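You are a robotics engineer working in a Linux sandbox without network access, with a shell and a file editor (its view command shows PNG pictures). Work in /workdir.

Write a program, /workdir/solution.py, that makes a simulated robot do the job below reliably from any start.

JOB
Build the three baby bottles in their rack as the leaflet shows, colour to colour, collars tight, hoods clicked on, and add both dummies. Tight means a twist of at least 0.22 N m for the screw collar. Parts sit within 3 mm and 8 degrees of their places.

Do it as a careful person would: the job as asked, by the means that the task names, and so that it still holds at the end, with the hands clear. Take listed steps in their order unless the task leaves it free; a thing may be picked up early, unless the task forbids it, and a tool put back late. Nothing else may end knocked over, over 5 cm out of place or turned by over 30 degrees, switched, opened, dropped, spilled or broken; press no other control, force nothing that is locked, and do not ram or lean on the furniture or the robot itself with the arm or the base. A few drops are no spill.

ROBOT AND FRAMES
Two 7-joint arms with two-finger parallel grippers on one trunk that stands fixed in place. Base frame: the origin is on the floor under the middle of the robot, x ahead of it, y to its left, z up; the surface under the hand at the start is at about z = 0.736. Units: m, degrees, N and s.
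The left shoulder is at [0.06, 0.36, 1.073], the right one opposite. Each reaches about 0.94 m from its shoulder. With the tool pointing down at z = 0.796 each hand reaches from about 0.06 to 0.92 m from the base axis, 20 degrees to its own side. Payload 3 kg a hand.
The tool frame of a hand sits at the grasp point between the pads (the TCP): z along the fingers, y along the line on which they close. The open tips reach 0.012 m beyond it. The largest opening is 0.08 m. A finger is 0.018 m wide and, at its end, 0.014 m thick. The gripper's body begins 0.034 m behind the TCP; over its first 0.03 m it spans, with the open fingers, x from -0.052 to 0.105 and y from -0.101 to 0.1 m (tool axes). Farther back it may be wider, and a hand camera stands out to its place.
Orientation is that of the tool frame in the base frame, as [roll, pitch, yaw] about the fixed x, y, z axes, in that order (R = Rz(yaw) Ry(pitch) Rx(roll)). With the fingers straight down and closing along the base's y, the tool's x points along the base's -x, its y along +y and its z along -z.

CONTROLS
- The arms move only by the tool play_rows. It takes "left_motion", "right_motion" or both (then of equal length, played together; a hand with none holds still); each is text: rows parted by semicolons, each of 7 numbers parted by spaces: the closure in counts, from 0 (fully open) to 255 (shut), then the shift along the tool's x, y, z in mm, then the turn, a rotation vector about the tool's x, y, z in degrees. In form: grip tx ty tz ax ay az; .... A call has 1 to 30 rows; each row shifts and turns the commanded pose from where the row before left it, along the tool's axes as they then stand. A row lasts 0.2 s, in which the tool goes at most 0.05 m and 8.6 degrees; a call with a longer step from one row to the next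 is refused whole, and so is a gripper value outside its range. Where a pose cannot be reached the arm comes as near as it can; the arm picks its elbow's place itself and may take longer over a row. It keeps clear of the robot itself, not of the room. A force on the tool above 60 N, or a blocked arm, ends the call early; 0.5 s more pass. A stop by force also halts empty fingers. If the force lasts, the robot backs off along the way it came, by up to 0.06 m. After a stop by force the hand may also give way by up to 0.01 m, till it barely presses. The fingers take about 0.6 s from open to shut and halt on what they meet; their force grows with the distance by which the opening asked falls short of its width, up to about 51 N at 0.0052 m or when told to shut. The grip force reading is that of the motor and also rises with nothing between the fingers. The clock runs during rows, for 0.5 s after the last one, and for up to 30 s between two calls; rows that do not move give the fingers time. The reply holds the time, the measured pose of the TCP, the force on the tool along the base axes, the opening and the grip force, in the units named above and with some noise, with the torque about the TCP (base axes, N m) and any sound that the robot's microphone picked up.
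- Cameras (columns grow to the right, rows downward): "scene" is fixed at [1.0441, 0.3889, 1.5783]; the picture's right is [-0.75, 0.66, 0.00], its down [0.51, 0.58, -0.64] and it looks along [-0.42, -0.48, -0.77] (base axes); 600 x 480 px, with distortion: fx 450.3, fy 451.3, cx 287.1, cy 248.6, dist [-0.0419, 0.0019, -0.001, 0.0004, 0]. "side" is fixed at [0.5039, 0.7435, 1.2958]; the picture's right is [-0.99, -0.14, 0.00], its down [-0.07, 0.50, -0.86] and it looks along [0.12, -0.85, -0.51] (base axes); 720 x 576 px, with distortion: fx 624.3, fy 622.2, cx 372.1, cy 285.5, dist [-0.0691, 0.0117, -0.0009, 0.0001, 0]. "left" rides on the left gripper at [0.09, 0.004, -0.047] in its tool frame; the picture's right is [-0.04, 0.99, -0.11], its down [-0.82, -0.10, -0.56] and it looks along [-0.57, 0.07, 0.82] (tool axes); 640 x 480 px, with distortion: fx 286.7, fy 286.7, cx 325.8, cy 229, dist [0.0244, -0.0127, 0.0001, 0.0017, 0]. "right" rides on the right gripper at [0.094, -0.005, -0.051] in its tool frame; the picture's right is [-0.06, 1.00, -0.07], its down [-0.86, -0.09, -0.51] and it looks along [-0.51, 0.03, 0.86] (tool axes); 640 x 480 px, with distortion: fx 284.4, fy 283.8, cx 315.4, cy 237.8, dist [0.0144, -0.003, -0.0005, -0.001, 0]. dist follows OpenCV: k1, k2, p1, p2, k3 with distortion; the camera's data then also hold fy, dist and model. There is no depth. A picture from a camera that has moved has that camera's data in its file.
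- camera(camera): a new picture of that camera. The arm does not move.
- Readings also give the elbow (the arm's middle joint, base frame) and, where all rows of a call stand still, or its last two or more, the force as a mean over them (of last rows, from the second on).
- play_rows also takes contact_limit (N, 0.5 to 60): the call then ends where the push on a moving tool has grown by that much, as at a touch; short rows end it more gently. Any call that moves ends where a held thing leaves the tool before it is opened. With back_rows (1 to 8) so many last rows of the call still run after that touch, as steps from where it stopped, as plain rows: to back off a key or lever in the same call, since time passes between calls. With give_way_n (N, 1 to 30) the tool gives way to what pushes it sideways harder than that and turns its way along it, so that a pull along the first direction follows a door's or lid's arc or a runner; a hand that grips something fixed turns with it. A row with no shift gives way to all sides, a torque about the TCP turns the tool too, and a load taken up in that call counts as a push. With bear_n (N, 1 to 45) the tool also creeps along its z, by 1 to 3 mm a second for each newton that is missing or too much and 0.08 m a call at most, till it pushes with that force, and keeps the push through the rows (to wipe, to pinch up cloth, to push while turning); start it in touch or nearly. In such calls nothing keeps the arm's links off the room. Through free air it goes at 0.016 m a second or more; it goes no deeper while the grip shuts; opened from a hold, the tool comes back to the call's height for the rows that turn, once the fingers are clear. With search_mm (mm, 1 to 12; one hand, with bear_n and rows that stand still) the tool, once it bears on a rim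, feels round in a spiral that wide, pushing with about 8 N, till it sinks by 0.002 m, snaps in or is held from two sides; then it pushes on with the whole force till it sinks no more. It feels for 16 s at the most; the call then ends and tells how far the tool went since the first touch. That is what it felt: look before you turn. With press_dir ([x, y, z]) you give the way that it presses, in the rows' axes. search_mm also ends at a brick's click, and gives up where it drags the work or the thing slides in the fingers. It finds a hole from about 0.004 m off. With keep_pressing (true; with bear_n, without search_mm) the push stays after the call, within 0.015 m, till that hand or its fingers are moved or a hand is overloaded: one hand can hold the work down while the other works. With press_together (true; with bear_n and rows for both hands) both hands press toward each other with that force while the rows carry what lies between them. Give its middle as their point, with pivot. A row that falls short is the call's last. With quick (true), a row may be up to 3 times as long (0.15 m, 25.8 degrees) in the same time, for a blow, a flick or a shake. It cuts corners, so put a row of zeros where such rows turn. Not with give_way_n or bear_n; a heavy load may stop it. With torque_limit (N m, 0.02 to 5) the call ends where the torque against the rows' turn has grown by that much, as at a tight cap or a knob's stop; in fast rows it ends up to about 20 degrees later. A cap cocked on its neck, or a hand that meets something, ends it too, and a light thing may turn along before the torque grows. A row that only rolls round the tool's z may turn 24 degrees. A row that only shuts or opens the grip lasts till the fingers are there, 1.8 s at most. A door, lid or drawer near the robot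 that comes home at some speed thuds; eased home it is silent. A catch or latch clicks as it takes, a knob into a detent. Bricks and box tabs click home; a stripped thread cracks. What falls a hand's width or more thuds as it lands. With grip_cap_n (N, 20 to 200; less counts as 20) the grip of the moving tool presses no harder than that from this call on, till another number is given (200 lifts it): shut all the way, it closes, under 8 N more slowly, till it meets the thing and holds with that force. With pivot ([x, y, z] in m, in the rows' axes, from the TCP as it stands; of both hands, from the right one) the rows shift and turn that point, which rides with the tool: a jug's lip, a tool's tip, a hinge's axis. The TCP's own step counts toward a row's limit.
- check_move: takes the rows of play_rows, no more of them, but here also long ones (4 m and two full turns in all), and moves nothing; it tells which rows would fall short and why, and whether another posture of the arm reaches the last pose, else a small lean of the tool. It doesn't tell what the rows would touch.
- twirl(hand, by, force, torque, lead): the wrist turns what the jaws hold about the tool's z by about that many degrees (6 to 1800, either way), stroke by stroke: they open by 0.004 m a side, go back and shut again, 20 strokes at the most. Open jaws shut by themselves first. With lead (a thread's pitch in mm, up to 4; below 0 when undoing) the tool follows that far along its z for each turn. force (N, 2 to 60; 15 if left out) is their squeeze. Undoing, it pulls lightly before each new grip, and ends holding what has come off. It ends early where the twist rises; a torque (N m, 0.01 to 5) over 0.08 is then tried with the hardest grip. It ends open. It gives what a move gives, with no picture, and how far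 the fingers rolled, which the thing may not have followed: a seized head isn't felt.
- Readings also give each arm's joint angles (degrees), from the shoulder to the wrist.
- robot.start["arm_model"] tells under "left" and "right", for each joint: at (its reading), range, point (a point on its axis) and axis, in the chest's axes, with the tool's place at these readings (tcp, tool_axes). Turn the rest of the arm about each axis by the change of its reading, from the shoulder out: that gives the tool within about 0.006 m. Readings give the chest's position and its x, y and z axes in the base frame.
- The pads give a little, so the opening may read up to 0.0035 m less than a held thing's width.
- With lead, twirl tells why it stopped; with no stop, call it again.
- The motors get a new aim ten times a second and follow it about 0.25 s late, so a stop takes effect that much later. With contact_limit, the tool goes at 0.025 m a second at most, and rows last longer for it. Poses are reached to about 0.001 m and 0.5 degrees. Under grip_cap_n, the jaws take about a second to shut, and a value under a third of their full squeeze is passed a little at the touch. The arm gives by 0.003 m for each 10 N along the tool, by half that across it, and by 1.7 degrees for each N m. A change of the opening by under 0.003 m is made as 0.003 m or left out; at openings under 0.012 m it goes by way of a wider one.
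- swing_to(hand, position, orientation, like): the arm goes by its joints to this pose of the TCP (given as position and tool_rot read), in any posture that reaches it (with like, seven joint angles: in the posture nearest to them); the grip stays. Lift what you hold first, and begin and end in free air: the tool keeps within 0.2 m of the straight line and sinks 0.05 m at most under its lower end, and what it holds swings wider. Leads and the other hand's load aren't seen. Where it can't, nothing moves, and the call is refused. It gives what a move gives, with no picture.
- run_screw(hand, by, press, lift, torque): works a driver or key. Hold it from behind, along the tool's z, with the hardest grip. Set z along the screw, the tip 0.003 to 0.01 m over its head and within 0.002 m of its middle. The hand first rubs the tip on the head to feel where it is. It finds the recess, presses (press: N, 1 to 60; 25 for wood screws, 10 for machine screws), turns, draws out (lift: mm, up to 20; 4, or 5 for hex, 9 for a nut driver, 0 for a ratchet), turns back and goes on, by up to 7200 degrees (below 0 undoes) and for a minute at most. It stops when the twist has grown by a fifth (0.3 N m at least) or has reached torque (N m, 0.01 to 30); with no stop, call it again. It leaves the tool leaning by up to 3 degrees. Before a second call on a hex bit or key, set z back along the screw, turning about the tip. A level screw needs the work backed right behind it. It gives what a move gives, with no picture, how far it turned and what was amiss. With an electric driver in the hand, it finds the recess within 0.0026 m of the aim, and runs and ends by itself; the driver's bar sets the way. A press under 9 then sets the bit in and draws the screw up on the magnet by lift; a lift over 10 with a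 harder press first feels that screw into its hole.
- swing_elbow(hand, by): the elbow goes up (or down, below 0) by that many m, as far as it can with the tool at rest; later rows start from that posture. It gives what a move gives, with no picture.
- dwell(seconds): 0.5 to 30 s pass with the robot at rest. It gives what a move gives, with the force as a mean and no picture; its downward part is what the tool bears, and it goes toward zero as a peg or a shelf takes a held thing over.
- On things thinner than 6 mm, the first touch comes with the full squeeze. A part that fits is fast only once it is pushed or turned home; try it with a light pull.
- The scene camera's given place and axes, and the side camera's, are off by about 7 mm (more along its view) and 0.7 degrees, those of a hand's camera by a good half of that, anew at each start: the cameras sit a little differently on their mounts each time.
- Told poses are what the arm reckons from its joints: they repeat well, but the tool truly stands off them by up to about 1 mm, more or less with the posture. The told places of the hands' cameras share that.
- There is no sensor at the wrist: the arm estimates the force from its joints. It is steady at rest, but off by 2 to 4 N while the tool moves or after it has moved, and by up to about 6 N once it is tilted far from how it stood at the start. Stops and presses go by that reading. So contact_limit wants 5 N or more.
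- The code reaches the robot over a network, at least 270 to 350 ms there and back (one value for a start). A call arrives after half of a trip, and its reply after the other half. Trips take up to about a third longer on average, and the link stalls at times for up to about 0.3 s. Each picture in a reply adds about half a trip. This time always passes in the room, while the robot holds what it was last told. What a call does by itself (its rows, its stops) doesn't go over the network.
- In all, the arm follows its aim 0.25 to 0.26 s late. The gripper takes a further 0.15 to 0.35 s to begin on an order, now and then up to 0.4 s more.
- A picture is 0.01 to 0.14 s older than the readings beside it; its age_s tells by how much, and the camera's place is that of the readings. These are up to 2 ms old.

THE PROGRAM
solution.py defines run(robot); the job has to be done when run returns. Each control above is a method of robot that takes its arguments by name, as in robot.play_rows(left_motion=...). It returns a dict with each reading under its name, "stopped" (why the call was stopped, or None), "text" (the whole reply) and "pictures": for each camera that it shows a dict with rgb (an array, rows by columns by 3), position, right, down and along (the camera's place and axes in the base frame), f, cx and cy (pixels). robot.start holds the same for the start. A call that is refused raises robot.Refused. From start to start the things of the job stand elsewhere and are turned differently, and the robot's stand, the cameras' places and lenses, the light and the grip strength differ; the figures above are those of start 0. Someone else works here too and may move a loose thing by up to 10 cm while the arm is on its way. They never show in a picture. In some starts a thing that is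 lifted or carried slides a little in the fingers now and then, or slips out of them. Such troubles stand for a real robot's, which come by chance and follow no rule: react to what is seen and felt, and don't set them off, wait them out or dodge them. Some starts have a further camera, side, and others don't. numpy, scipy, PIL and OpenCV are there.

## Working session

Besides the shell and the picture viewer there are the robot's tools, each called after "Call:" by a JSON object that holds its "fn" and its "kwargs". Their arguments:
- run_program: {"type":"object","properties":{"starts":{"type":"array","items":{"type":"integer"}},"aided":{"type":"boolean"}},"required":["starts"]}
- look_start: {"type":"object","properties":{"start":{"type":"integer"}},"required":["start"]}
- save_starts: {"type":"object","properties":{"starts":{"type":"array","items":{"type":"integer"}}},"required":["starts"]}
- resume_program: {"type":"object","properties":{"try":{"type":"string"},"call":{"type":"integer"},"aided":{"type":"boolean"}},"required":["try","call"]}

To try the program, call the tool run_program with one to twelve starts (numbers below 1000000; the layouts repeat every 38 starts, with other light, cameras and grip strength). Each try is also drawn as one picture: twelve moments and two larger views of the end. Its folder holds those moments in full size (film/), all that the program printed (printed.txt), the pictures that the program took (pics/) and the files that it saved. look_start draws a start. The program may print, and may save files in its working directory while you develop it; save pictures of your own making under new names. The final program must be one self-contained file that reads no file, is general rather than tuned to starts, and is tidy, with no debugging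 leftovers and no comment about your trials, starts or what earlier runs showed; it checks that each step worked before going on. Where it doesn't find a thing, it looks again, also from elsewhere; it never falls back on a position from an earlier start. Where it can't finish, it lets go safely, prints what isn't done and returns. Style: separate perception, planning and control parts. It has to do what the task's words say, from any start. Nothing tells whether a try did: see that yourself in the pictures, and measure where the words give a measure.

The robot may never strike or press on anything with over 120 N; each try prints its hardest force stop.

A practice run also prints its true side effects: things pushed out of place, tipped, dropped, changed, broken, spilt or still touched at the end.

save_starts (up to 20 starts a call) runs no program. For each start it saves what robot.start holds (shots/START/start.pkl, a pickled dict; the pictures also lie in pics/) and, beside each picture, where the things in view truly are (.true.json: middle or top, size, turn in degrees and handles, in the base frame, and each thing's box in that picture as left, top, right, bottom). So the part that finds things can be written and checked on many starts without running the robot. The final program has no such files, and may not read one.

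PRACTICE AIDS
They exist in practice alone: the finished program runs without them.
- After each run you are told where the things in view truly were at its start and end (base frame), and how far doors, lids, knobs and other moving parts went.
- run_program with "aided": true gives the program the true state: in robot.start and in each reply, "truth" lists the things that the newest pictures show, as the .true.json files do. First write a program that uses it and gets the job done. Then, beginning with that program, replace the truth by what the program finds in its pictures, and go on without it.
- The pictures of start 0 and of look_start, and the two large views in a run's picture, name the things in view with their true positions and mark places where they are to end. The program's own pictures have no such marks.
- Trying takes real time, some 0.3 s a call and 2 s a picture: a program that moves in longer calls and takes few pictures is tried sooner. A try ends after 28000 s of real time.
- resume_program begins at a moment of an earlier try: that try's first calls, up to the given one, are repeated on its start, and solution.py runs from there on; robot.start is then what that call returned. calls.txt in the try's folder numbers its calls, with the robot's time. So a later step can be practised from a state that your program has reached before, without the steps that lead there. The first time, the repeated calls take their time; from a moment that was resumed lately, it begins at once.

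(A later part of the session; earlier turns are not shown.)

View /workdir/pics/survey0.jpg

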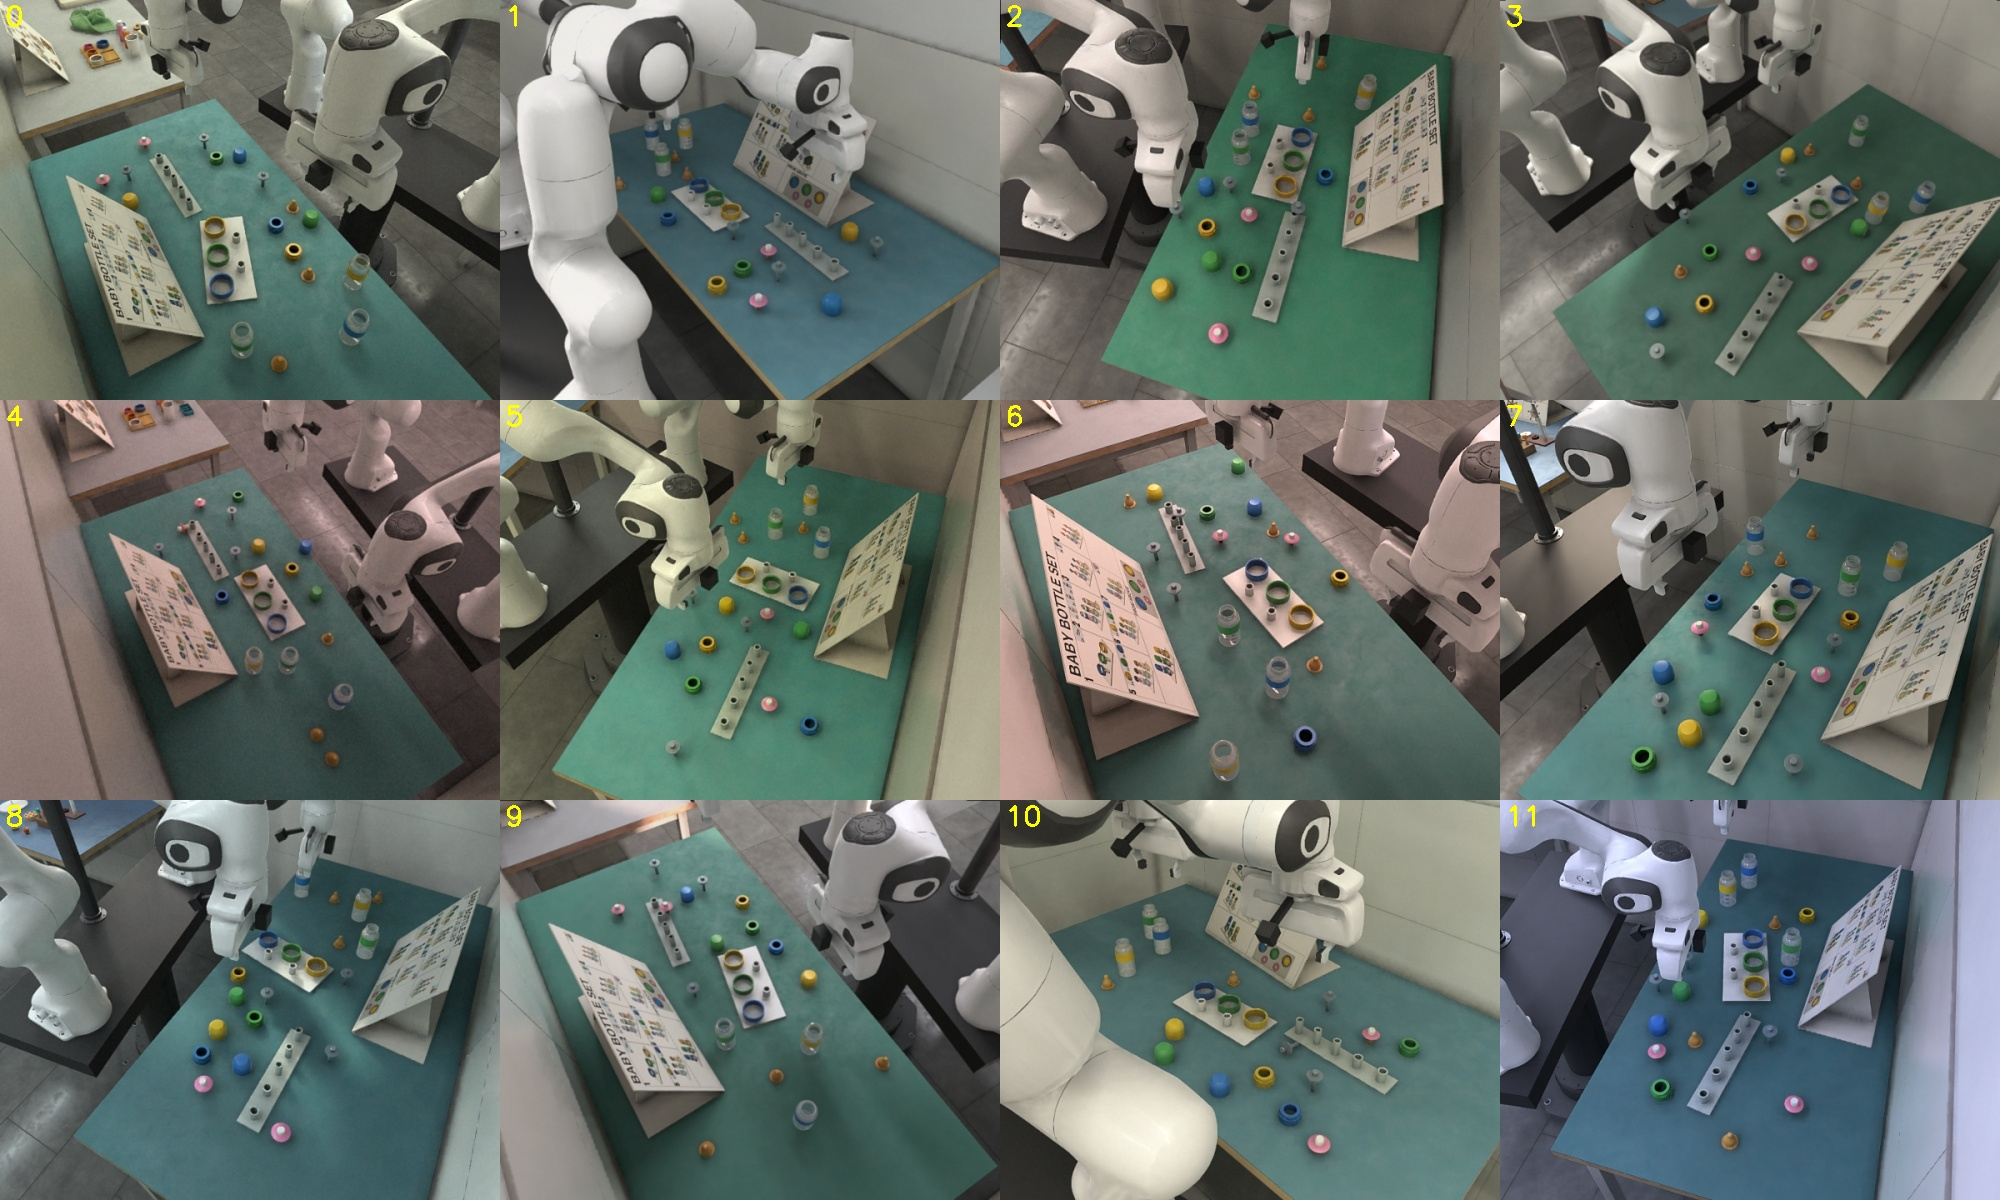

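```bash
cd /workdir; cat > dev/s2.py <<'E'
import pickle, json, glob, numpy as np, cv2
for s in range(38):
    T={}
    for f in glob.glob(f'shots/{s}/pics/*.true.json'):
        for t in json.load(open(f))['things']:
            T[(t['name'],tuple(t['centre']))]=t
    for t in T.values():
        if t['tilt']>0: print(s,t)
    st=pickle.load(open(f'shots/{s}/start.pkl','rb'))
    print(s, st['left_position'],st['right_position'],st['chest position'], st['pictures']['scene']['position'], st['pictures']['side']['position'])
E
python3 dev/s2.py
```

```text
0 [0.6209, 0.1544, 1.0823] [0.5878, -0.3673, 1.0453] [0.0001, 0.0001, 1.073] [1.0441 0.3889 1.5783] [0.5039 0.7435 1.2958]
1 [0.47, 0.2644, 0.9973] [0.6086, -0.2581, 1.038] [0.0001, -0.0001, 1.0731] [-0.0495 -0.9549  1.5639] [0.7889 0.7074 1.6333]
2 {'name': 'air vent', 'centre': [0.647, -0.313, 0.777], 'size': [0.036, 0.035, 0.064], 'yaw': 88.0, 'tilt': 1, 'foot_top_z': [0.744, 0.81], 'box': [-7, 189, 57, 230]}
2 [0.6256, -0.0231, 1.0033] [0.4136, -0.4176, 1.0458] [-0.0001, 0.0, 1.073] [ 0.6188 -0.8232  1.6325] [-0.1943 -1.1188  2.1747]
3 [0.5119, 0.1409, 1.0393] [0.6031, -0.2809, 1.0633] [-0.0, -0.0, 1.073] [ 0.9964 -0.5504  1.6327] [ 0.0787 -0.821   1.1445]
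4 {'name': 'baby dummy', 'centre': [0.829, -0.358, 0.754], 'size': [0.042, 0.04, 0.044], 'yaw': 150.0, 'tilt': 70, 'foot_top_z': [0.723, 0.785]}
4 [0.5238, 0.2608, 0.9815] [0.5288, -0.2025, 1.0809] [0.0001, 0.0001, 1.073] [0.9309 0.5534 1.7151] [ 0.2116 -0.8758  2.3213]
5 [0.5514, 0.2586, 1.0406] [0.5905, -0.1848, 1.0004] [0.0001, -0.0, 1.0731] [ 1.1313 -0.7155  1.8409] [ 0.136  -1.5246  1.4541]
6 [0.6005, 0.2141, 0.9946] [0.5432, -0.312, 0.9927] [0.0, 0.0001, 1.0729] [1.0397 0.3617 1.5426] [ 0.2169 -0.3466  2.1208]
7 [0.5452, 0.3031, 1.0199] [0.5488, -0.1931, 1.0415] [-0.0001, -0.0001, 1.073] [ 0.9379 -0.5849  1.4902] [ 0.2027 -0.1993  2.1183]
8 [0.5251, 0.1694, 0.9827] [0.4813, -0.2518, 1.0421] [-0.0002, 0.0, 1.0731] [ 0.6825 -0.7853  1.5469] [0.3613 0.3278 1.8637]
9 [0.4795, 0.2086, 1.0245] [0.5862, -0.2598, 1.0792] [-0.0001, -0.0002, 1.0732] [0.8236 0.583  1.6539] [0.3339 0.2796 1.8242]
10 {'name': 'air vent', 'centre': [0.565, -0.318, 0.743], 'size': [0.032, 0.031, 0.057], 'yaw': -83.0, 'tilt': 75, 'foot_top_z': [0.714, 0.772], 'box': [-42, 76, 18, 133]}
10 [0.5759, 0.0231, 1.07] [0.4815, -0.3546, 1.0445] [-0.0001, -0.0001, 1.0731] [-0.1204 -0.6456  1.4191] [1.0098 0.3708 1.6882]
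11 [0.5248, 0.2197, 1.0922] [0.5058, -0.2432, 1.0125] [-0.0001, -0.0001, 1.0729] [ 0.7553 -1.0172  1.8186] [0.4929 0.7225 1.4872]
12 [0.5728, 0.2777, 1.0135] [0.4917, -0.1582, 1.0491] [-0.0001, 0.0002, 1.0731] [ 0.8482 -0.8395  1.7448] [ 0.213  -0.3108  2.1109]
13 {'name': 'air vent', 'centre': [0.575, -0.434, 0.777], 'size': [0.034, 0.033, 0.061], 'yaw': 90.0, 'tilt': 1, 'foot_top_z': [0.746, 0.808]}
13 {'name': 'baby dummy', 'centre': [0.499, -0.645, 0.753], 'size': [0.041, 0.04, 0.043], 'yaw': -71.0, 'tilt': 60, 'foot_top_z': [0.721, 0.785]}
13 [0.6011, -0.0367, 1.0654] [0.42, -0.5005, 1.0114] [0.0, 0.0, 1.073] [-0.1474 -0.6913  1.4905] [0.2013 0.645  1.4907]
14 [0.6523, 0.1608, 0.999] [0.4709, -0.307, 1.0028] [0.0, 0.0002, 1.0729] [ 0.7656 -0.609   1.6501] [ 0.1568 -0.3046  2.1452]
15 {'name': 'baby dummy', 'centre': [0.608, -0.61, 0.746], 'size': [0.041, 0.04, 0.043], 'yaw': 17.0, 'tilt': 60, 'foot_top_z': [0.711, 0.781]}
15 [0.6266, 0.0078, 0.9789] [0.4905, -0.4782, 1.0366] [-0.0001, -0.0, 1.073] [ 0.6122 -0.7569  1.698 ] [0.3144 0.1491 1.8723]
16 [0.5829, 0.2252, 0.9994] [0.5187, -0.189, 1.0156] [0.0001, 0.0001, 1.0729] [0.1437 0.7267 1.6395] [ 0.5003 -1.0078  2.3213]
17 [0.54, 0.3596, 1.0653] [0.4915, -0.1708, 1.0641] [0.0, 0.0, 1.0728] [0.9742 0.607  1.7369] [ 0.0217 -0.2421  1.6688]
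18 [0.4831, 0.0393, 1.0256] [0.4533, -0.3836, 1.0833] [-0.0002, 0.0001, 1.073] [ 0.8221 -1.0511  1.8507] [0.4007 0.041  1.8465]
19 [0.4813, 0.0616, 0.996] [0.5293, -0.4566, 1.0082] [-0.0001, 0.0, 1.0733] [0.7987 0.4084 1.6597] [0.2279 0.5524 1.93  ]
20 [0.5155, 0.2807, 1.0166] [0.642, -0.2271, 1.0629] [0.0001, -0.0002, 1.0731] [ 1.0904 -0.7139  1.9324] [0.3938 0.2594 1.8311]
21 [0.5009, 0.1603, 1.0797] [0.5489, -0.2971, 0.9925] [-0.0, 0.0, 1.0729] [0.2106 0.6766 1.5489] [ 1.021  -0.4895  1.5488]
22 [0.3888, 0.4198, 1.0582] [0.6172, 0.0187, 1.0254] [0.0001, -0.0, 1.0731] [0.7179 0.7869 1.6054] [ 0.3774 -0.7407  1.2048]
23 [0.584, 0.2574, 1.087] [0.5647, -0.1611, 0.9994] [-0.0, 0.0001, 1.0731] [0.8586 0.7322 1.5617] [ 0.1682 -1.0235  2.2681]
24 [0.4311, 0.3489, 1.0592] [0.4812, -0.0632, 0.9957] [0.0001, -0.0002, 1.073] [ 1.0224 -0.418   1.6414] [-0.0216 -0.8318  2.2191]
25 [0.5325, 0.3811, 0.9954] [0.6804, -0.1526, 1.0465] [0.0, 0.0001, 1.073] [0.8403 1.0031 1.9598] [0.26   0.2723 2.2426]
26 [0.4843, -0.0256, 1.0768] [0.5055, -0.4537, 1.0017] [-0.0, -0.0001, 1.073] [0.9118 0.5219 1.7171] [0.3682 0.2008 1.9264]
27 [0.4838, -0.0366, 1.0185] [0.4781, -0.4126, 1.0528] [0.0, 0.0, 1.0732] [ 0.8128 -0.7443  1.6322] [ 0.0541 -1.3154  2.065 ]
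28 [0.4116, 0.3451, 1.0122] [0.5999, -0.0369, 1.0297] [0.0, -0.0, 1.0731] [ 1.1045 -0.4656  1.4361] [0.2866 0.4085 1.923 ]
29 [0.4069, 0.0546, 1.0679] [0.4911, -0.4539, 1.0002] [0.0, -0.0001, 1.073] [0.5381 0.5938 1.5585] [ 0.7713 -0.6871  1.7214]
30 [0.6404, 0.2385, 0.9825] [0.5926, -0.3131, 1.0829] [-0.0, 0.0, 1.073] [ 0.9544 -0.6024  1.6393] [0.3385 0.2304 1.8507]
31 [0.6024, 0.1605, 1.0634] [0.5602, -0.3376, 1.0618] [0.0001, 0.0001, 1.0732] [ 0.9798 -0.7607  1.586 ] [0.2312 0.2897 2.1691]
32 [0.4281, 0.4726, 0.9785] [0.4821, 0.054, 1.0296] [-0.0001, -0.0001, 1.0729] [ 0.8989 -0.8956  2.0327] [ 0.7344 -0.354   1.5408]
33 [0.5261, 0.2627, 0.999] [0.4816, -0.1933, 1.0268] [0.0, 0.0, 1.073] [-0.0104  0.6782  1.3943] [-0.4164 -1.722   1.9954]
34 [0.5811, 0.3202, 1.0178] [0.6131, -0.2352, 1.0608] [0.0001, 0.0001, 1.0731] [ 1.1463 -1.064   2.1058] [ 0.0184 -0.0947  2.1954]
35 {'name': 'baby dummy', 'centre': [0.758, -0.201, 0.76], 'size': [0.04, 0.039, 0.042], 'yaw': 29.0, 'tilt': 70, 'foot_top_z': [0.731, 0.789], 'box': [-25, 321, -7, 338]}
35 [0.3723, 0.3602, 1.0653] [0.4088, -0.0322, 1.0566] [0.0, -0.0, 1.0731] [ 0.054  -0.6836  1.4576] [ 0.3214 -1.4332  1.8359]
36 [0.5549, 0.2378, 0.9829] [0.6251, -0.1596, 1.0825] [0.0001, 0.0, 1.073] [ 0.3023 -0.7785  1.4556] [ 0.945  -0.7818  1.4553]
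37 [0.4974, 0.2932, 1.0319] [0.4973, -0.1787, 1.0181] [0.0001, 0.0, 1.073] [0.7579 0.6612 1.7419] [0.3994 0.1846 1.9522]
```

View /workdir/pics/survey24.jpg

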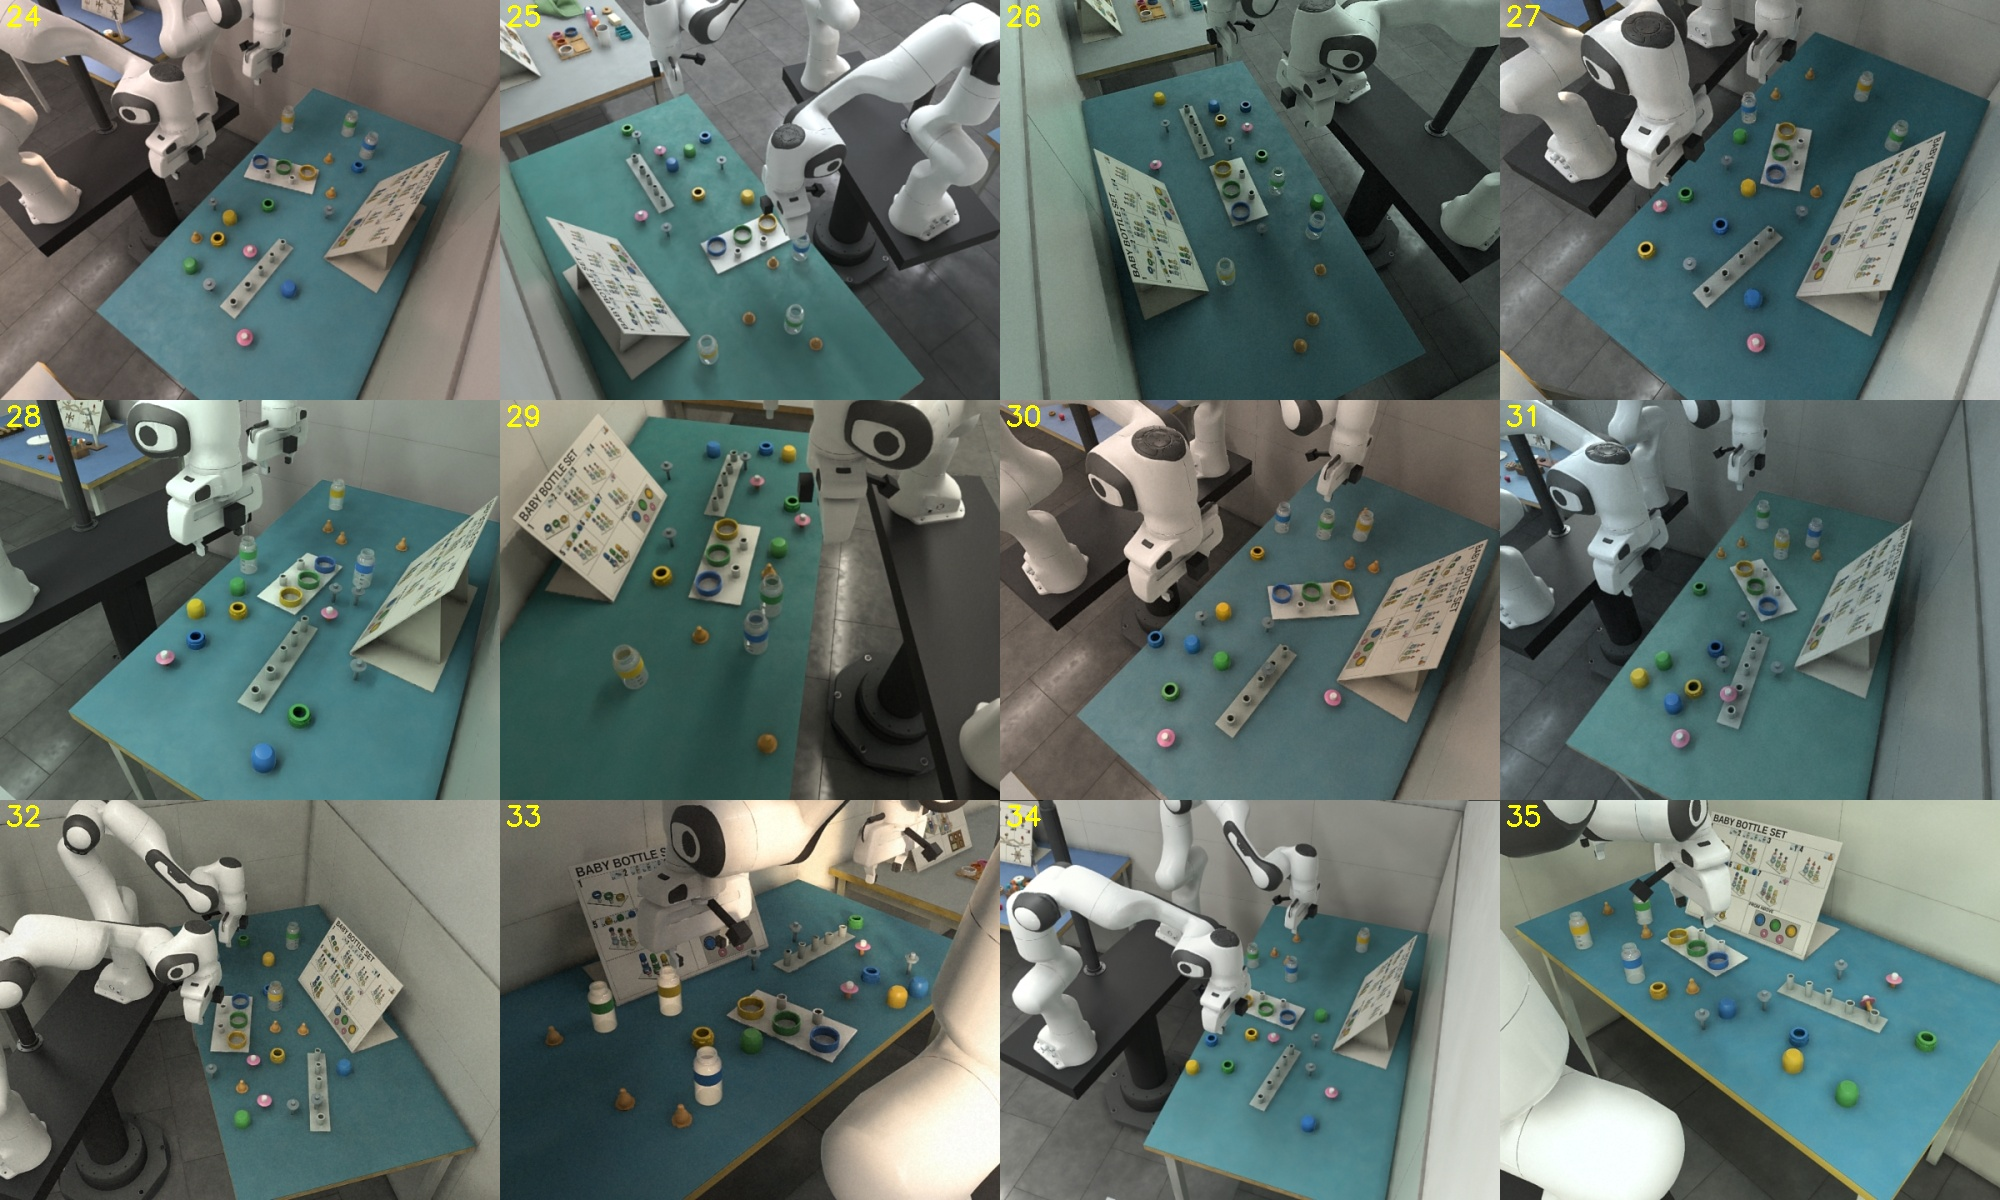

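```bash
cd /workdir; cat > dev/tri.py <<'E'
import pickle, numpy as np, cv2
st=pickle.load(open('shots/0/start.pkl','rb'))
def ray(p,uv):
    K=np.array([[p['f'],0,p['cx']],[0,p['fy'],p['cy']],[0,0,1]])
    n=cv2.undistortPoints(np.array([[uv]],float),K,p['dist'])[0,0]
    d=n[0]*p['right']+n[1]*p['down']+p['along']; return p['position'],d/np.linalg.norm(d)
def tri(rs):
    A=sum(np.eye(3)-np.outer(d,d) for o,d in rs); b=sum((np.eye(3)-np.outer(d,d))@o for o,d in rs); return np.linalg.solve(A,b)
P=st['pictures']
for a,b in [((44,207),(135,395)),((213,131),(80,211)),((289,265),(147,256)),((143,375),(245,404))]:
    print(tri([ray(P['side'],a),ray(P['scene'],b)]))
E
python3 dev/tri.py; which gcc g++ cc; python3 -c "import torch" ; python3 -c "import mujoco"; python3 -c "import numba"; python3 -c "import matplotlib; print('mpl')"; python3 --version; lscpu | grep -E "Model name|Flags" | cut -c1-600
cat > dev/base0.py <<'E'
import numpy as np, pickle, time
from scipy.spatial.transform import Rotation as Rot
DOWN=np.diag([-1.,1.,-1.])
def down(yaw=0,pitch=0):
    return Rot.from_euler('z',yaw,degrees=True).as_matrix()@Rot.from_euler('y',-pitch,degrees=True).as_matrix()@DOWN
class Arm:
    def __init__(s,robot,side):
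        s.robot=robot; s.side=side; s.grip=0; s.upd(robot.start); s.cp,s.cR=s.p.copy(),s.R.copy()
    def upd(s,r):
        s.r=r; s.p=np.array(r[s.side+'_position']); s.R=Rot.from_euler('xyz',r[s.side+'_tool_rot'],degrees=True).as_matrix()
        s.f=np.array(r[s.side+'_force']); s.gap=r[s.side+'_finger_gap']; s.q=np.array(r[s.side+'_joint angles'])
    def rows(s,rows,**k):
        r=s.robot.play_rows(**{s.side+'_motion':'; '.join(' '.join('%.3f'%v for v in x) for x in rows)},**k); s.upd(r); return r
    def sync(s): s.cp,s.cR=s.p.copy(),s.R.copy()
    def go(s,p,R=None,step=0.045,**k):
        p=np.array(p,float); R=s.cR if R is None else R
        rv=Rot.from_matrix(s.cR.T@R).as_rotvec(degrees=True)
        n=int(max(1,np.ceil(np.linalg.norm(p-s.cp)/step),np.ceil(np.linalg.norm(rv)/8.3)))
        rows=[];Rc=s.cR
        for i in range(n):
            rows.append([s.grip,*(Rc.T@(p-s.cp)/n*1000),*(rv/n)]); Rc=Rc@Rot.from_rotvec(rv/n,degrees=True).as_matrix()
        for i in range(0,n,30):
            r=s.rows(rows[i:i+30],**k)
            if r['stopped']: print('STOP',r['stopped']); s.sync(); return r
        s.cp,s.cR=p,R
        return r
    def setgrip(s,g,n=1,**k):
        s.grip=g; return s.rows([[g,0,0,0,0,0,0]]*n,**k)
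    def show(s,tag=''):
        print(tag,'t',s.r['time_s'],'p',s.p,'err',np.round((s.p-s.cp)*1000,1),'rerr',np.round(Rot.from_matrix(s.cR.T@s.R).as_rotvec(degrees=True),1),'f',s.f,'tq',s.r[s.side+'_ft_torque'],'gap',s.gap,'gf',s.r[s.side+'_grasp_force'],'q',s.q)
    def pic(s):
        r=s.robot.camera(camera=s.side); s.upd(r); LOG.append(r); return r
LOG=[]
E
cat > dev/e1.py <<'E'
def run(robot):
    print([x for x in dir(robot) if not x.startswith('_')])
    print(robot.start.get('truth'))
    L=Arm(robot,'left');R=Arm(robot,'right')
    t=time.time()
    r=L.go([0.5,0.4,1.05],down(0)); print(r['text'],r.keys(),r['pictures'].keys(),time.time()-t); L.show()
    for p,Q in [([0.78,-0.17,1.0],down(0,25)),([0.80,-0.08,0.98],down(0,30)),([0.80,-0.25,0.98],down(0,30)),([0.79,-0.08,0.90],down(0,20)),([0.79,-0.25,0.90],down(0,20))]:
        t=time.time();R.go(p,Q);R.show();t1=time.time();r=R.pic();print(t1-t,time.time()-t1)
    print(r['text'])
    R.go([0.7,-0.25,0.95],down(0))
    R.go([0.717,-0.033,0.89],down(0));R.show();R.pic()
    for x,y in [(0.551,-0.016),(0.466,-0.031),(0.47,-0.152),(0.442,-0.29),(0.638,-0.545)]:
        R.go([x,y,0.89],down(0));R.go([x,y,0.83],down(0));R.show();R.pic()
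        R.go([x,y,0.83],down(0,35));R.show();R.pic();R.go([x,y,0.89],down(0))
    L.go([0.643,0.313,0.95]);L.go([0.643,0.313,0.88]);L.pic();L.go([0.643,0.313,0.88],down(0,35));L.pic();L.go([0.643,0.313,0.95],down(0))
    pickle.dump(LOG,open('log.pkl','wb'))
E
cat dev/base0.py dev/e1.py > solution.py
```

```text
[1.04077514 0.06358007 0.97288634]
[ 0.94604651 -0.32720996  0.9661533 ]
[ 0.83876577 -0.40569283  0.65729257]
[0.90497733 0.11218333 0.7581361 ]
Python 3.13.15which: no gcc in (/usr/local/sbin:/usr/local/bin:/usr/sbin:/usr/bin:/sbin:/bin)
which: no g++ in (/usr/local/sbin:/usr/local/bin:/usr/sbin:/usr/bin:/sbin:/bin)
which: no cc in (/usr/local/sbin:/usr/local/bin:/usr/sbin:/usr/bin:/sbin:/bin)
Traceback (most recent call last):
  File "<string>", line 1, in <module>
    import torch
ModuleNotFoundError: No module named 'torch'
Traceback (most recent call last):
  File "<string>", line 1, in <module>
    import numba
ModuleNotFoundError: No module named 'numba'
Traceback (most recent call last):
  File "<string>", line 1, in <module>
    import matplotlib; print('mpl')
    ^^^^^^^^^^^^^^^^^
ModuleNotFoundError: No module named 'matplotlib'
bash: lscpu: command not found
```

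Call:
{"fn": "run_program", "kwargs": {"starts": [0], "aided": true}}

```text
start 0: the program crashed; ended at 5 s after 3 calls; force stops 0; side effects: none; picture: runs/004_start0/film.png
truly, at the start (base frame, m): bottle rack middle [0.717, -0.033, 0.754], turned -124.0 degrees; baby bottle middle [0.643, 0.313, 0.788], turned -97.0 degrees; air vent middle [0.76, -0.448, 0.766], turned -80.0 degrees; bottle teat middle [0.808, 0.25, 0.754], turned -89.0 degrees; baby bottle middle [0.844, 0.171, 0.788], turned -22.0 degrees; air vent middle [0.47, -0.152, 0.766], turned 136.0 degrees; bottle teat middle [0.6, 0.147, 0.754], turned -129.0 degrees; baby bottle middle [0.53, 0.232, 0.788], turned -140.0 degrees; air vent middle [0.493, -0.406, 0.766], turned -17.0 degrees; bottle teat middle [0.466, -0.031, 0.754], turned 137.0 degrees; baby dummy middle [0.827, -0.481, 0.757], turned -109.0 degrees; baby dummy middle [0.638, -0.545, 0.757], turned 145.0 degrees; screw collar middle [0.551, -0.016, 0.748], turned -108.0 degrees; bottle hood middle [0.442, -0.29, 0.756], turned -34.0 degrees; screw collar middle [0.503, -0.333, 0.748], turned -106.0 degrees; bottle hood middle [0.466, 0.036, 0.756], turned 176.0 degrees
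truly, at the end (base frame, m): bottle rack middle [0.717, -0.033, 0.754], turned -124.0 degrees; baby bottle middle [0.643, 0.313, 0.788], turned -97.0 degrees; air vent middle [0.76, -0.448, 0.766], turned -80.0 degrees; bottle teat middle [0.808, 0.25, 0.754], turned -89.0 degrees; baby bottle middle [0.844, 0.171, 0.788], turned -22.0 degrees; air vent middle [0.47, -0.152, 0.766], turned 136.0 degrees; bottle teat middle [0.6, 0.147, 0.754], turned -129.0 degrees; baby bottle middle [0.53, 0.232, 0.788], turned -140.0 degrees; air vent middle [0.493, -0.406, 0.766], turned -17.0 degrees; bottle teat middle [0.466, -0.031, 0.754], turned 137.0 degrees; baby dummy middle [0.827, -0.481, 0.757], turned -109.0 degrees; baby dummy middle [0.638, -0.545, 0.757], turned 145.0 degrees; screw collar middle [0.551, -0.016, 0.748], turned -108.0 degrees; bottle hood middle [0.442, -0.29, 0.756], turned -34.0 degrees; screw collar middle [0.503, -0.333, 0.748], turned -106.0 degrees; bottle hood middle [0.466, 0.036, 0.756], turned 176.0 degrees
0.044, 0.04], 'yaw': 176.0, 'tilt': 0, 'foot_top_z': [0.736, 0.775]}]
time_s: 2.1
left_position: [0.4998, 0.4001, 1.05]
left_tool_rot: [-179.8, 0.1, 180.0]
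left_force: [1.9, 1.4, 0.6]
left_ft_torque: [-0.15, 0.12, -0.06]
left_finger_gap: 0.08
left_grasp_force: 0.0
left_joint angles: [4.0, -17.1, -8.9, 140.3, -2.9, 56.6, -3.0]
left_elbow: [0.0459, 0.374, 1.3992]
right_position: [0.588, -0.3675, 1.0451]
right_tool_rot: [-180.0, -0.1, -179.9]
right_force: [0.0, -1.0, -0.5]
right_ft_torque: [0.14, -0.01, 0.01]
right_finger_gap: 0.08
right_grasp_force: 0.0
right_joint angles: [-0.6, -1.8, -0.2, 124.6, 0.0, 57.2, -0.9]
right_elbow: [0.1331, -0.361, 1.3911]
left joints allow a turn about the tool's z of: [250.0, -130.0]
chest position: [0.0003, -0.0001, 1.073]
chest axes: [[1.0, 0.0001, -0.0002], [-0.0001, 1.0, 0.0001], [0.0002, -0.0001, 1.0]] dict_keys(['stopped', 'text', 'time_s', 'left_position', 'left_tool_rot', 'left_force', 'left_ft_torque', 'left_finger_gap', 'left_grasp_force', 'left_joint angles', 'left_elbow', 'right_position', 'right_tool_rot', 'right_force', 'right_ft_torque', 'right_finger_gap', 'right_grasp_force', 'right_joint angles', 'right_elbow', "left joints allow a turn about the tool's z of", 'chest position', 'chest axes', 'truth', 'pictures']) dict_keys([]) 0.8334076404571533
 t 2.1 p [0.4998 0.4001 1.05  ] err [-0.2  0.1  0. ] rerr [ 0.2 -0.1  0. ] f [1.9 1.4 0.6] tq [-0.15, 0.12, -0.06] gap 0.08 gf 0.0 q [  4.  -17.1  -8.9 140.3  -2.9  56.6  -3. ]
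 t 4.4 p [ 0.7796 -0.1708  1.0001] err [-0.4 -0.8  0.1] rerr [-0.1  0.2 -0.2] f [-0.7 -1.4  0.8] tq [0.11, -0.1, 0.23] gap 0.08 gf 0.0 q [ 13.6  28.1   1.8  97.9 -13.9  30.7  25.4]
Traceback (most recent call last):
  File "solution.py", line 41, in run
    t=time.time();R.go(p,Q);R.show();t1=time.time();r=R.pic();print(t1-t,time.time()-t1)
                                                      ~~~~~^^
  File "solution.py", line 32, in pic
    r=s.robot.camera(camera=s.side); s.upd(r); LOG.append(r); return r
                                     ~~~~~^^^
  File "solution.py", line 10, in upd
    s.r=r; s.p=np.array(r[s.side+'_position']); s.R=Rot.from_euler('xyz',r[s.side+'_tool_rot'],degrees=True).as_matrix()
                        ~^^^^^^^^^^^^^^^^^^^^
KeyError: 'right_position'
```

```bash
cd /workdir; sed -i 's/r=s.robot.camera(camera=s.side); s.upd(r); LOG.append(r); return r/r=s.robot.camera(camera=s.side); r["tool"]=(s.side,s.p,s.R); LOG.append(r); return r/' dev/base0.py; sed -i "/truth/d; s/print(r\['text'\],r.keys(),/print(/" dev/e1.py; cat dev/base0.py dev/e1.py > solution.py; head -c 300 runs/004_start0/printed.txt; ls runs/004_start0 runs/004_start0/*/
```

```text
['Refused', 'start']
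[{'name': 'bottle rack', 'centre': [0.717, -0.033, 0.754], 'size': [0.255, 0.121, 0.036], 'yaw': -124.0, 'tilt': 0, 'foot_top_z': [0.736, 0.771]}, {'name': 'baby bottle', 'centre': [0.643, 0.313, 0.788], 'size': [0.05, 0.05, 0.106], 'yaw': -97.0, 'tilt': 0, 'foot_top_z': [0.736,runs/004_start0:
calls.txt
film
film.png
pics
printed.txt
solution.py

runs/004_start0/film/:
00_0s.png
01_0s.png
02_0s.png
03_0s.png
04_0s.png
05_0s.png
06_5s.png
07_5s.png
08_5s.png
09_5s.png
10_5s.png
11_5s.png

runs/004_start0/pics/:
000_left.json
000_left.png
000_right.json
000_right.png
000_scene.json
000_scene.png
000_side.json
000_side.png
003_right.json
003_right.png
```

Call:
{"fn": "run_program", "kwargs": {"starts": [0], "aided": true}}

```text
start 0: the program ran to its end; ended at 72 s after 50 calls; force stops 0; side effects: none; picture: runs/005_start0/film.png
truly, at the start (base frame, m): bottle rack middle [0.717, -0.033, 0.754], turned -124.0 degrees; baby bottle middle [0.643, 0.313, 0.788], turned -97.0 degrees; air vent middle [0.76, -0.448, 0.766], turned -80.0 degrees; bottle teat middle [0.808, 0.25, 0.754], turned -89.0 degrees; baby bottle middle [0.844, 0.171, 0.788], turned -22.0 degrees; air vent middle [0.47, -0.152, 0.766], turned 136.0 degrees; bottle teat middle [0.6, 0.147, 0.754], turned -129.0 degrees; baby bottle middle [0.53, 0.232, 0.788], turned -140.0 degrees; air vent middle [0.493, -0.406, 0.766], turned -17.0 degrees; bottle teat middle [0.466, -0.031, 0.754], turned 137.0 degrees; baby dummy middle [0.827, -0.481, 0.757], turned -109.0 degrees; baby dummy middle [0.638, -0.545, 0.757], turned 145.0 degrees; screw collar middle [0.551, -0.016, 0.748], turned -108.0 degrees; bottle hood middle [0.442, -0.29, 0.756], turned -34.0 degrees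; screw collar middle [0.503, -0.333, 0.748], turned -106.0 degrees; bottle hood middle [0.466, 0.036, 0.756], turned 176.0 degrees
truly, at the end (base frame, m): bottle rack middle [0.717, -0.033, 0.754], turned -124.0 degrees; baby bottle middle [0.643, 0.313, 0.788], turned -97.0 degrees; air vent middle [0.76, -0.448, 0.766], turned -80.0 degrees; bottle teat middle [0.808, 0.25, 0.754], turned -89.0 degrees; baby bottle middle [0.844, 0.171, 0.788], turned -22.0 degrees; air vent middle [0.47, -0.152, 0.766], turned 136.0 degrees; bottle teat middle [0.6, 0.147, 0.754], turned -129.0 degrees; baby bottle middle [0.53, 0.232, 0.788], turned -140.0 degrees; air vent middle [0.493, -0.406, 0.766], turned -17.0 degrees; bottle teat middle [0.466, -0.031, 0.754], turned 137.0 degrees; baby dummy middle [0.827, -0.481, 0.757], turned -109.0 degrees; baby dummy middle [0.638, -0.545, 0.757], turned 145.0 degrees; screw collar middle [0.551, -0.016, 0.748], turned -108.0 degrees; bottle hood middle [0.442, -0.29, 0.756], turned -34.0 degrees; screw collar middle [0.503, -0.333, 0.748], turned -106.0 degrees; bottle hood middle [0.466, 0.036, 0.756], turned 176.0 degrees
.9 -14.   19.4  19.7]
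0.717688798904419 0.5956196784973145
 t 10.9 p [ 0.7899 -0.0799  0.8996] err [-0.1  0.1 -0.4] rerr [ 0.1 -0.1  0.3] f [-0.4 -1.8  1. ] tq [0.17, 0.01, 0.39] gap 0.08 gf 0.1 q [ 20.9  44.5   1.   83.5 -14.5  34.   32.6]
0.8046374320983887 0.6551194190979004
 t 13.3 p [ 0.7903 -0.2504  0.9004] err [ 0.3 -0.4  0.4] rerr [0.  0.1 0. ] f [-1.3 -1.2  0.3] tq [0.25, -0.01, 0.2] gap 0.08 gf 0.0 q [  5.5  36.8   3.4  97.8 -10.9  26.2  16.9]
0.862015962600708 0.7821040153503418
taken
 t 18.1 p [ 0.7171 -0.0346  0.8906] err [ 0.1 -1.6  0.6] rerr [0.1 0.1 0.1] f [ 0.5 -0.4  1.2] tq [0.08, 0.05, 0.28] gap 0.08 gf 0.1 q [19.4 44.8  9.3 79.1 -7.8 56.9 30.4]
 t 22.4 p [ 0.5514 -0.0158  0.8297] err [ 0.4  0.2 -0.3] rerr [ 0.1  0.1 -0. ] f [-0.1 -0.5  0.3] tq [0.09, -0.11, 0.05] gap 0.08 gf 0.1 q [ 23.2  30.2  11.8 116.  -10.4  35.   42. ]
 t 25.6 p [ 0.5504 -0.0154  0.8294] err [-0.6  0.6 -0.6] rerr [-0.2 -0.1 -0. ] f [-1.4 -1.5  1.7] tq [0.23, 0.0, 0.12] gap 0.08 gf 0.1 q [ 74.8  36.8 -44.1 125.2 -61.8  -2.  105.2]
 t 32.1 p [ 0.4654 -0.0317  0.8296] err [-0.6 -0.7 -0.4] rerr [ 0.   0.1 -0. ] f [-0.8 -0.2  1.1] tq [0.04, 0.01, 0.13] gap 0.08 gf 0.2 q [ 26.6  20.6  11.5 132.7  -8.5  27.4  45. ]
 t 35.3 p [ 0.4661 -0.0315  0.8299] err [ 0.1 -0.5 -0.1] rerr [-0.1 -0.  -0.1] f [-0.5 -1.2  0.7] tq [0.23, 0.06, 0.19] gap 0.08 gf 0.0 q [ 99.1  39.5 -62.8 137.9 -65.8  -9.  117.8]
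 t 41.2 p [ 0.4692 -0.1528  0.8298] err [-0.8 -0.8 -0.2] rerr [ 0.   0.2 -0.3] f [-1.2  0.1  2. ] tq [0.04, -0.07, 0.19] gap 0.08 gf 0.1 q [ 31.5  13.   -4.2 145.1   2.8  22.1  24.5]
 t 43.6 p [ 0.4692 -0.1525  0.8302] err [-0.8 -0.5  0.2] rerr [-0.3  0.3  0.1] f [-1.3  0.2  1.3] tq [-0.04, -0.01, 0.16] gap 0.08 gf 0.0 q [ 94.   38.  -62.6 157.4 -21.9 -26.4  67.5]
 t 48.8 p [ 0.441  -0.2905  0.8293] err [-1.  -0.5 -0.7] rerr [-0.1  0.1 -0.1] f [ 0.1 -0.3  0.8] tq [0.0, 0.05, 0.1] gap 0.08 gf 0.1 q [ 37.7   5.7 -25.4 158.    9.   17.1   3.7]
 t 53.1 p [ 0.4422 -0.2908  0.8301] err [ 0.2 -0.8  0.1] rerr [ 0.  0. -0.] f [-0.6 -0.3  1.8] tq [0.04, 0.19, 0.23] gap 0.08 gf 0.1 q [110.9  51.8 -71.1 157.4 139.1  28.9 -79.9]
 t 59.4 p [ 0.638  -0.5457  0.8293] err [ 0.  -0.7 -0.7] rerr [-0.  -0.   0.1] f [-0.2 -1.   1. ] tq [0.07, -0.17, 0.08] gap 0.08 gf 0.0 q [ 34.7  50.7 -56.7 110.6  55.6  51.6 -51.3]
 t 61.8 p [ 0.6383 -0.5454  0.829 ] err [ 0.3 -0.4 -1. ] rerr [-0.  -0.1  0. ] f [-0.6 -1.5  1.1] tq [0.23, -0.03, 0.15] gap 0.08 gf 0.1 q [  27.7   39.   -43.2  121.   111.2   27.4 -104.6]
```

```bash
cd /workdir; ls runs/005_start0 runs/005_start0/pics | tr '\n' ' '; cat > dev/mont.py <<'E'
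import sys, cv2, numpy as np
# usage: mont.py out cols scale flip(0/1) crop(x0,y0,x1,y1 or -) files...
out,cols,sc,flip,crop=sys.argv[1],int(sys.argv[2]),float(sys.argv[3]),int(sys.argv[4]),sys.argv[5]
ims=[]
for f in sys.argv[6:]:
    im=cv2.imread(f)
    if crop!='-':
        x0,y0,x1,y1=map(int,crop.split(',')); im=im[y0:y1,x0:x1]
    if flip: im=im[::-1,::-1]
    im=cv2.resize(im,None,fx=sc,fy=sc,interpolation=cv2.INTER_CUBIC if sc>1 else cv2.INTER_AREA)
    if ims: im=cv2.resize(im,ims[0].shape[1::-1])
    cv2.putText(im,f.split('/')[-1][:-4],(3,14),0,0.5,(0,255,255),1); ims.append(im)
while len(ims)%cols: ims.append(ims[0]*0)
cv2.imwrite(out,np.vstack([np.hstack(ims[i:i+cols]) for i in range(0,len(ims),cols)]))
E
P=runs/005_start0/pics; python3 dev/mont.py pics/m.png 2 1.5 1 - $(ls $P/*right.png | sed -n 2,5p)
```

```text
runs/005_start0: calls.txt film film.png log.pkl pics printed.txt solution.py  runs/005_start0/pics: 000_left.json 000_left.png 000_right.json 000_right.png 000_scene.json 000_scene.png 000_side.json 000_side.png 003_right.json 003_right.png 006_right.json 006_right.png 008_right.json 008_right.png 010_right.json 010_right.png 013_right.json 013_right.png 016_right.json 016_right.png 020_right.json 020_right.png 023_right.json 023_right.png 028_right.json 028_right.png 030_right.json 030_right.png 035_right.json 035_right.png 038_right.json 038_right.png 043_right.json 043_right.png 045_right.json 045_right.png 050_right.json 050_right.png 053_right.json 053_right.png 058_left.json 058_left.png 060_left.json 060_left.png 
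```

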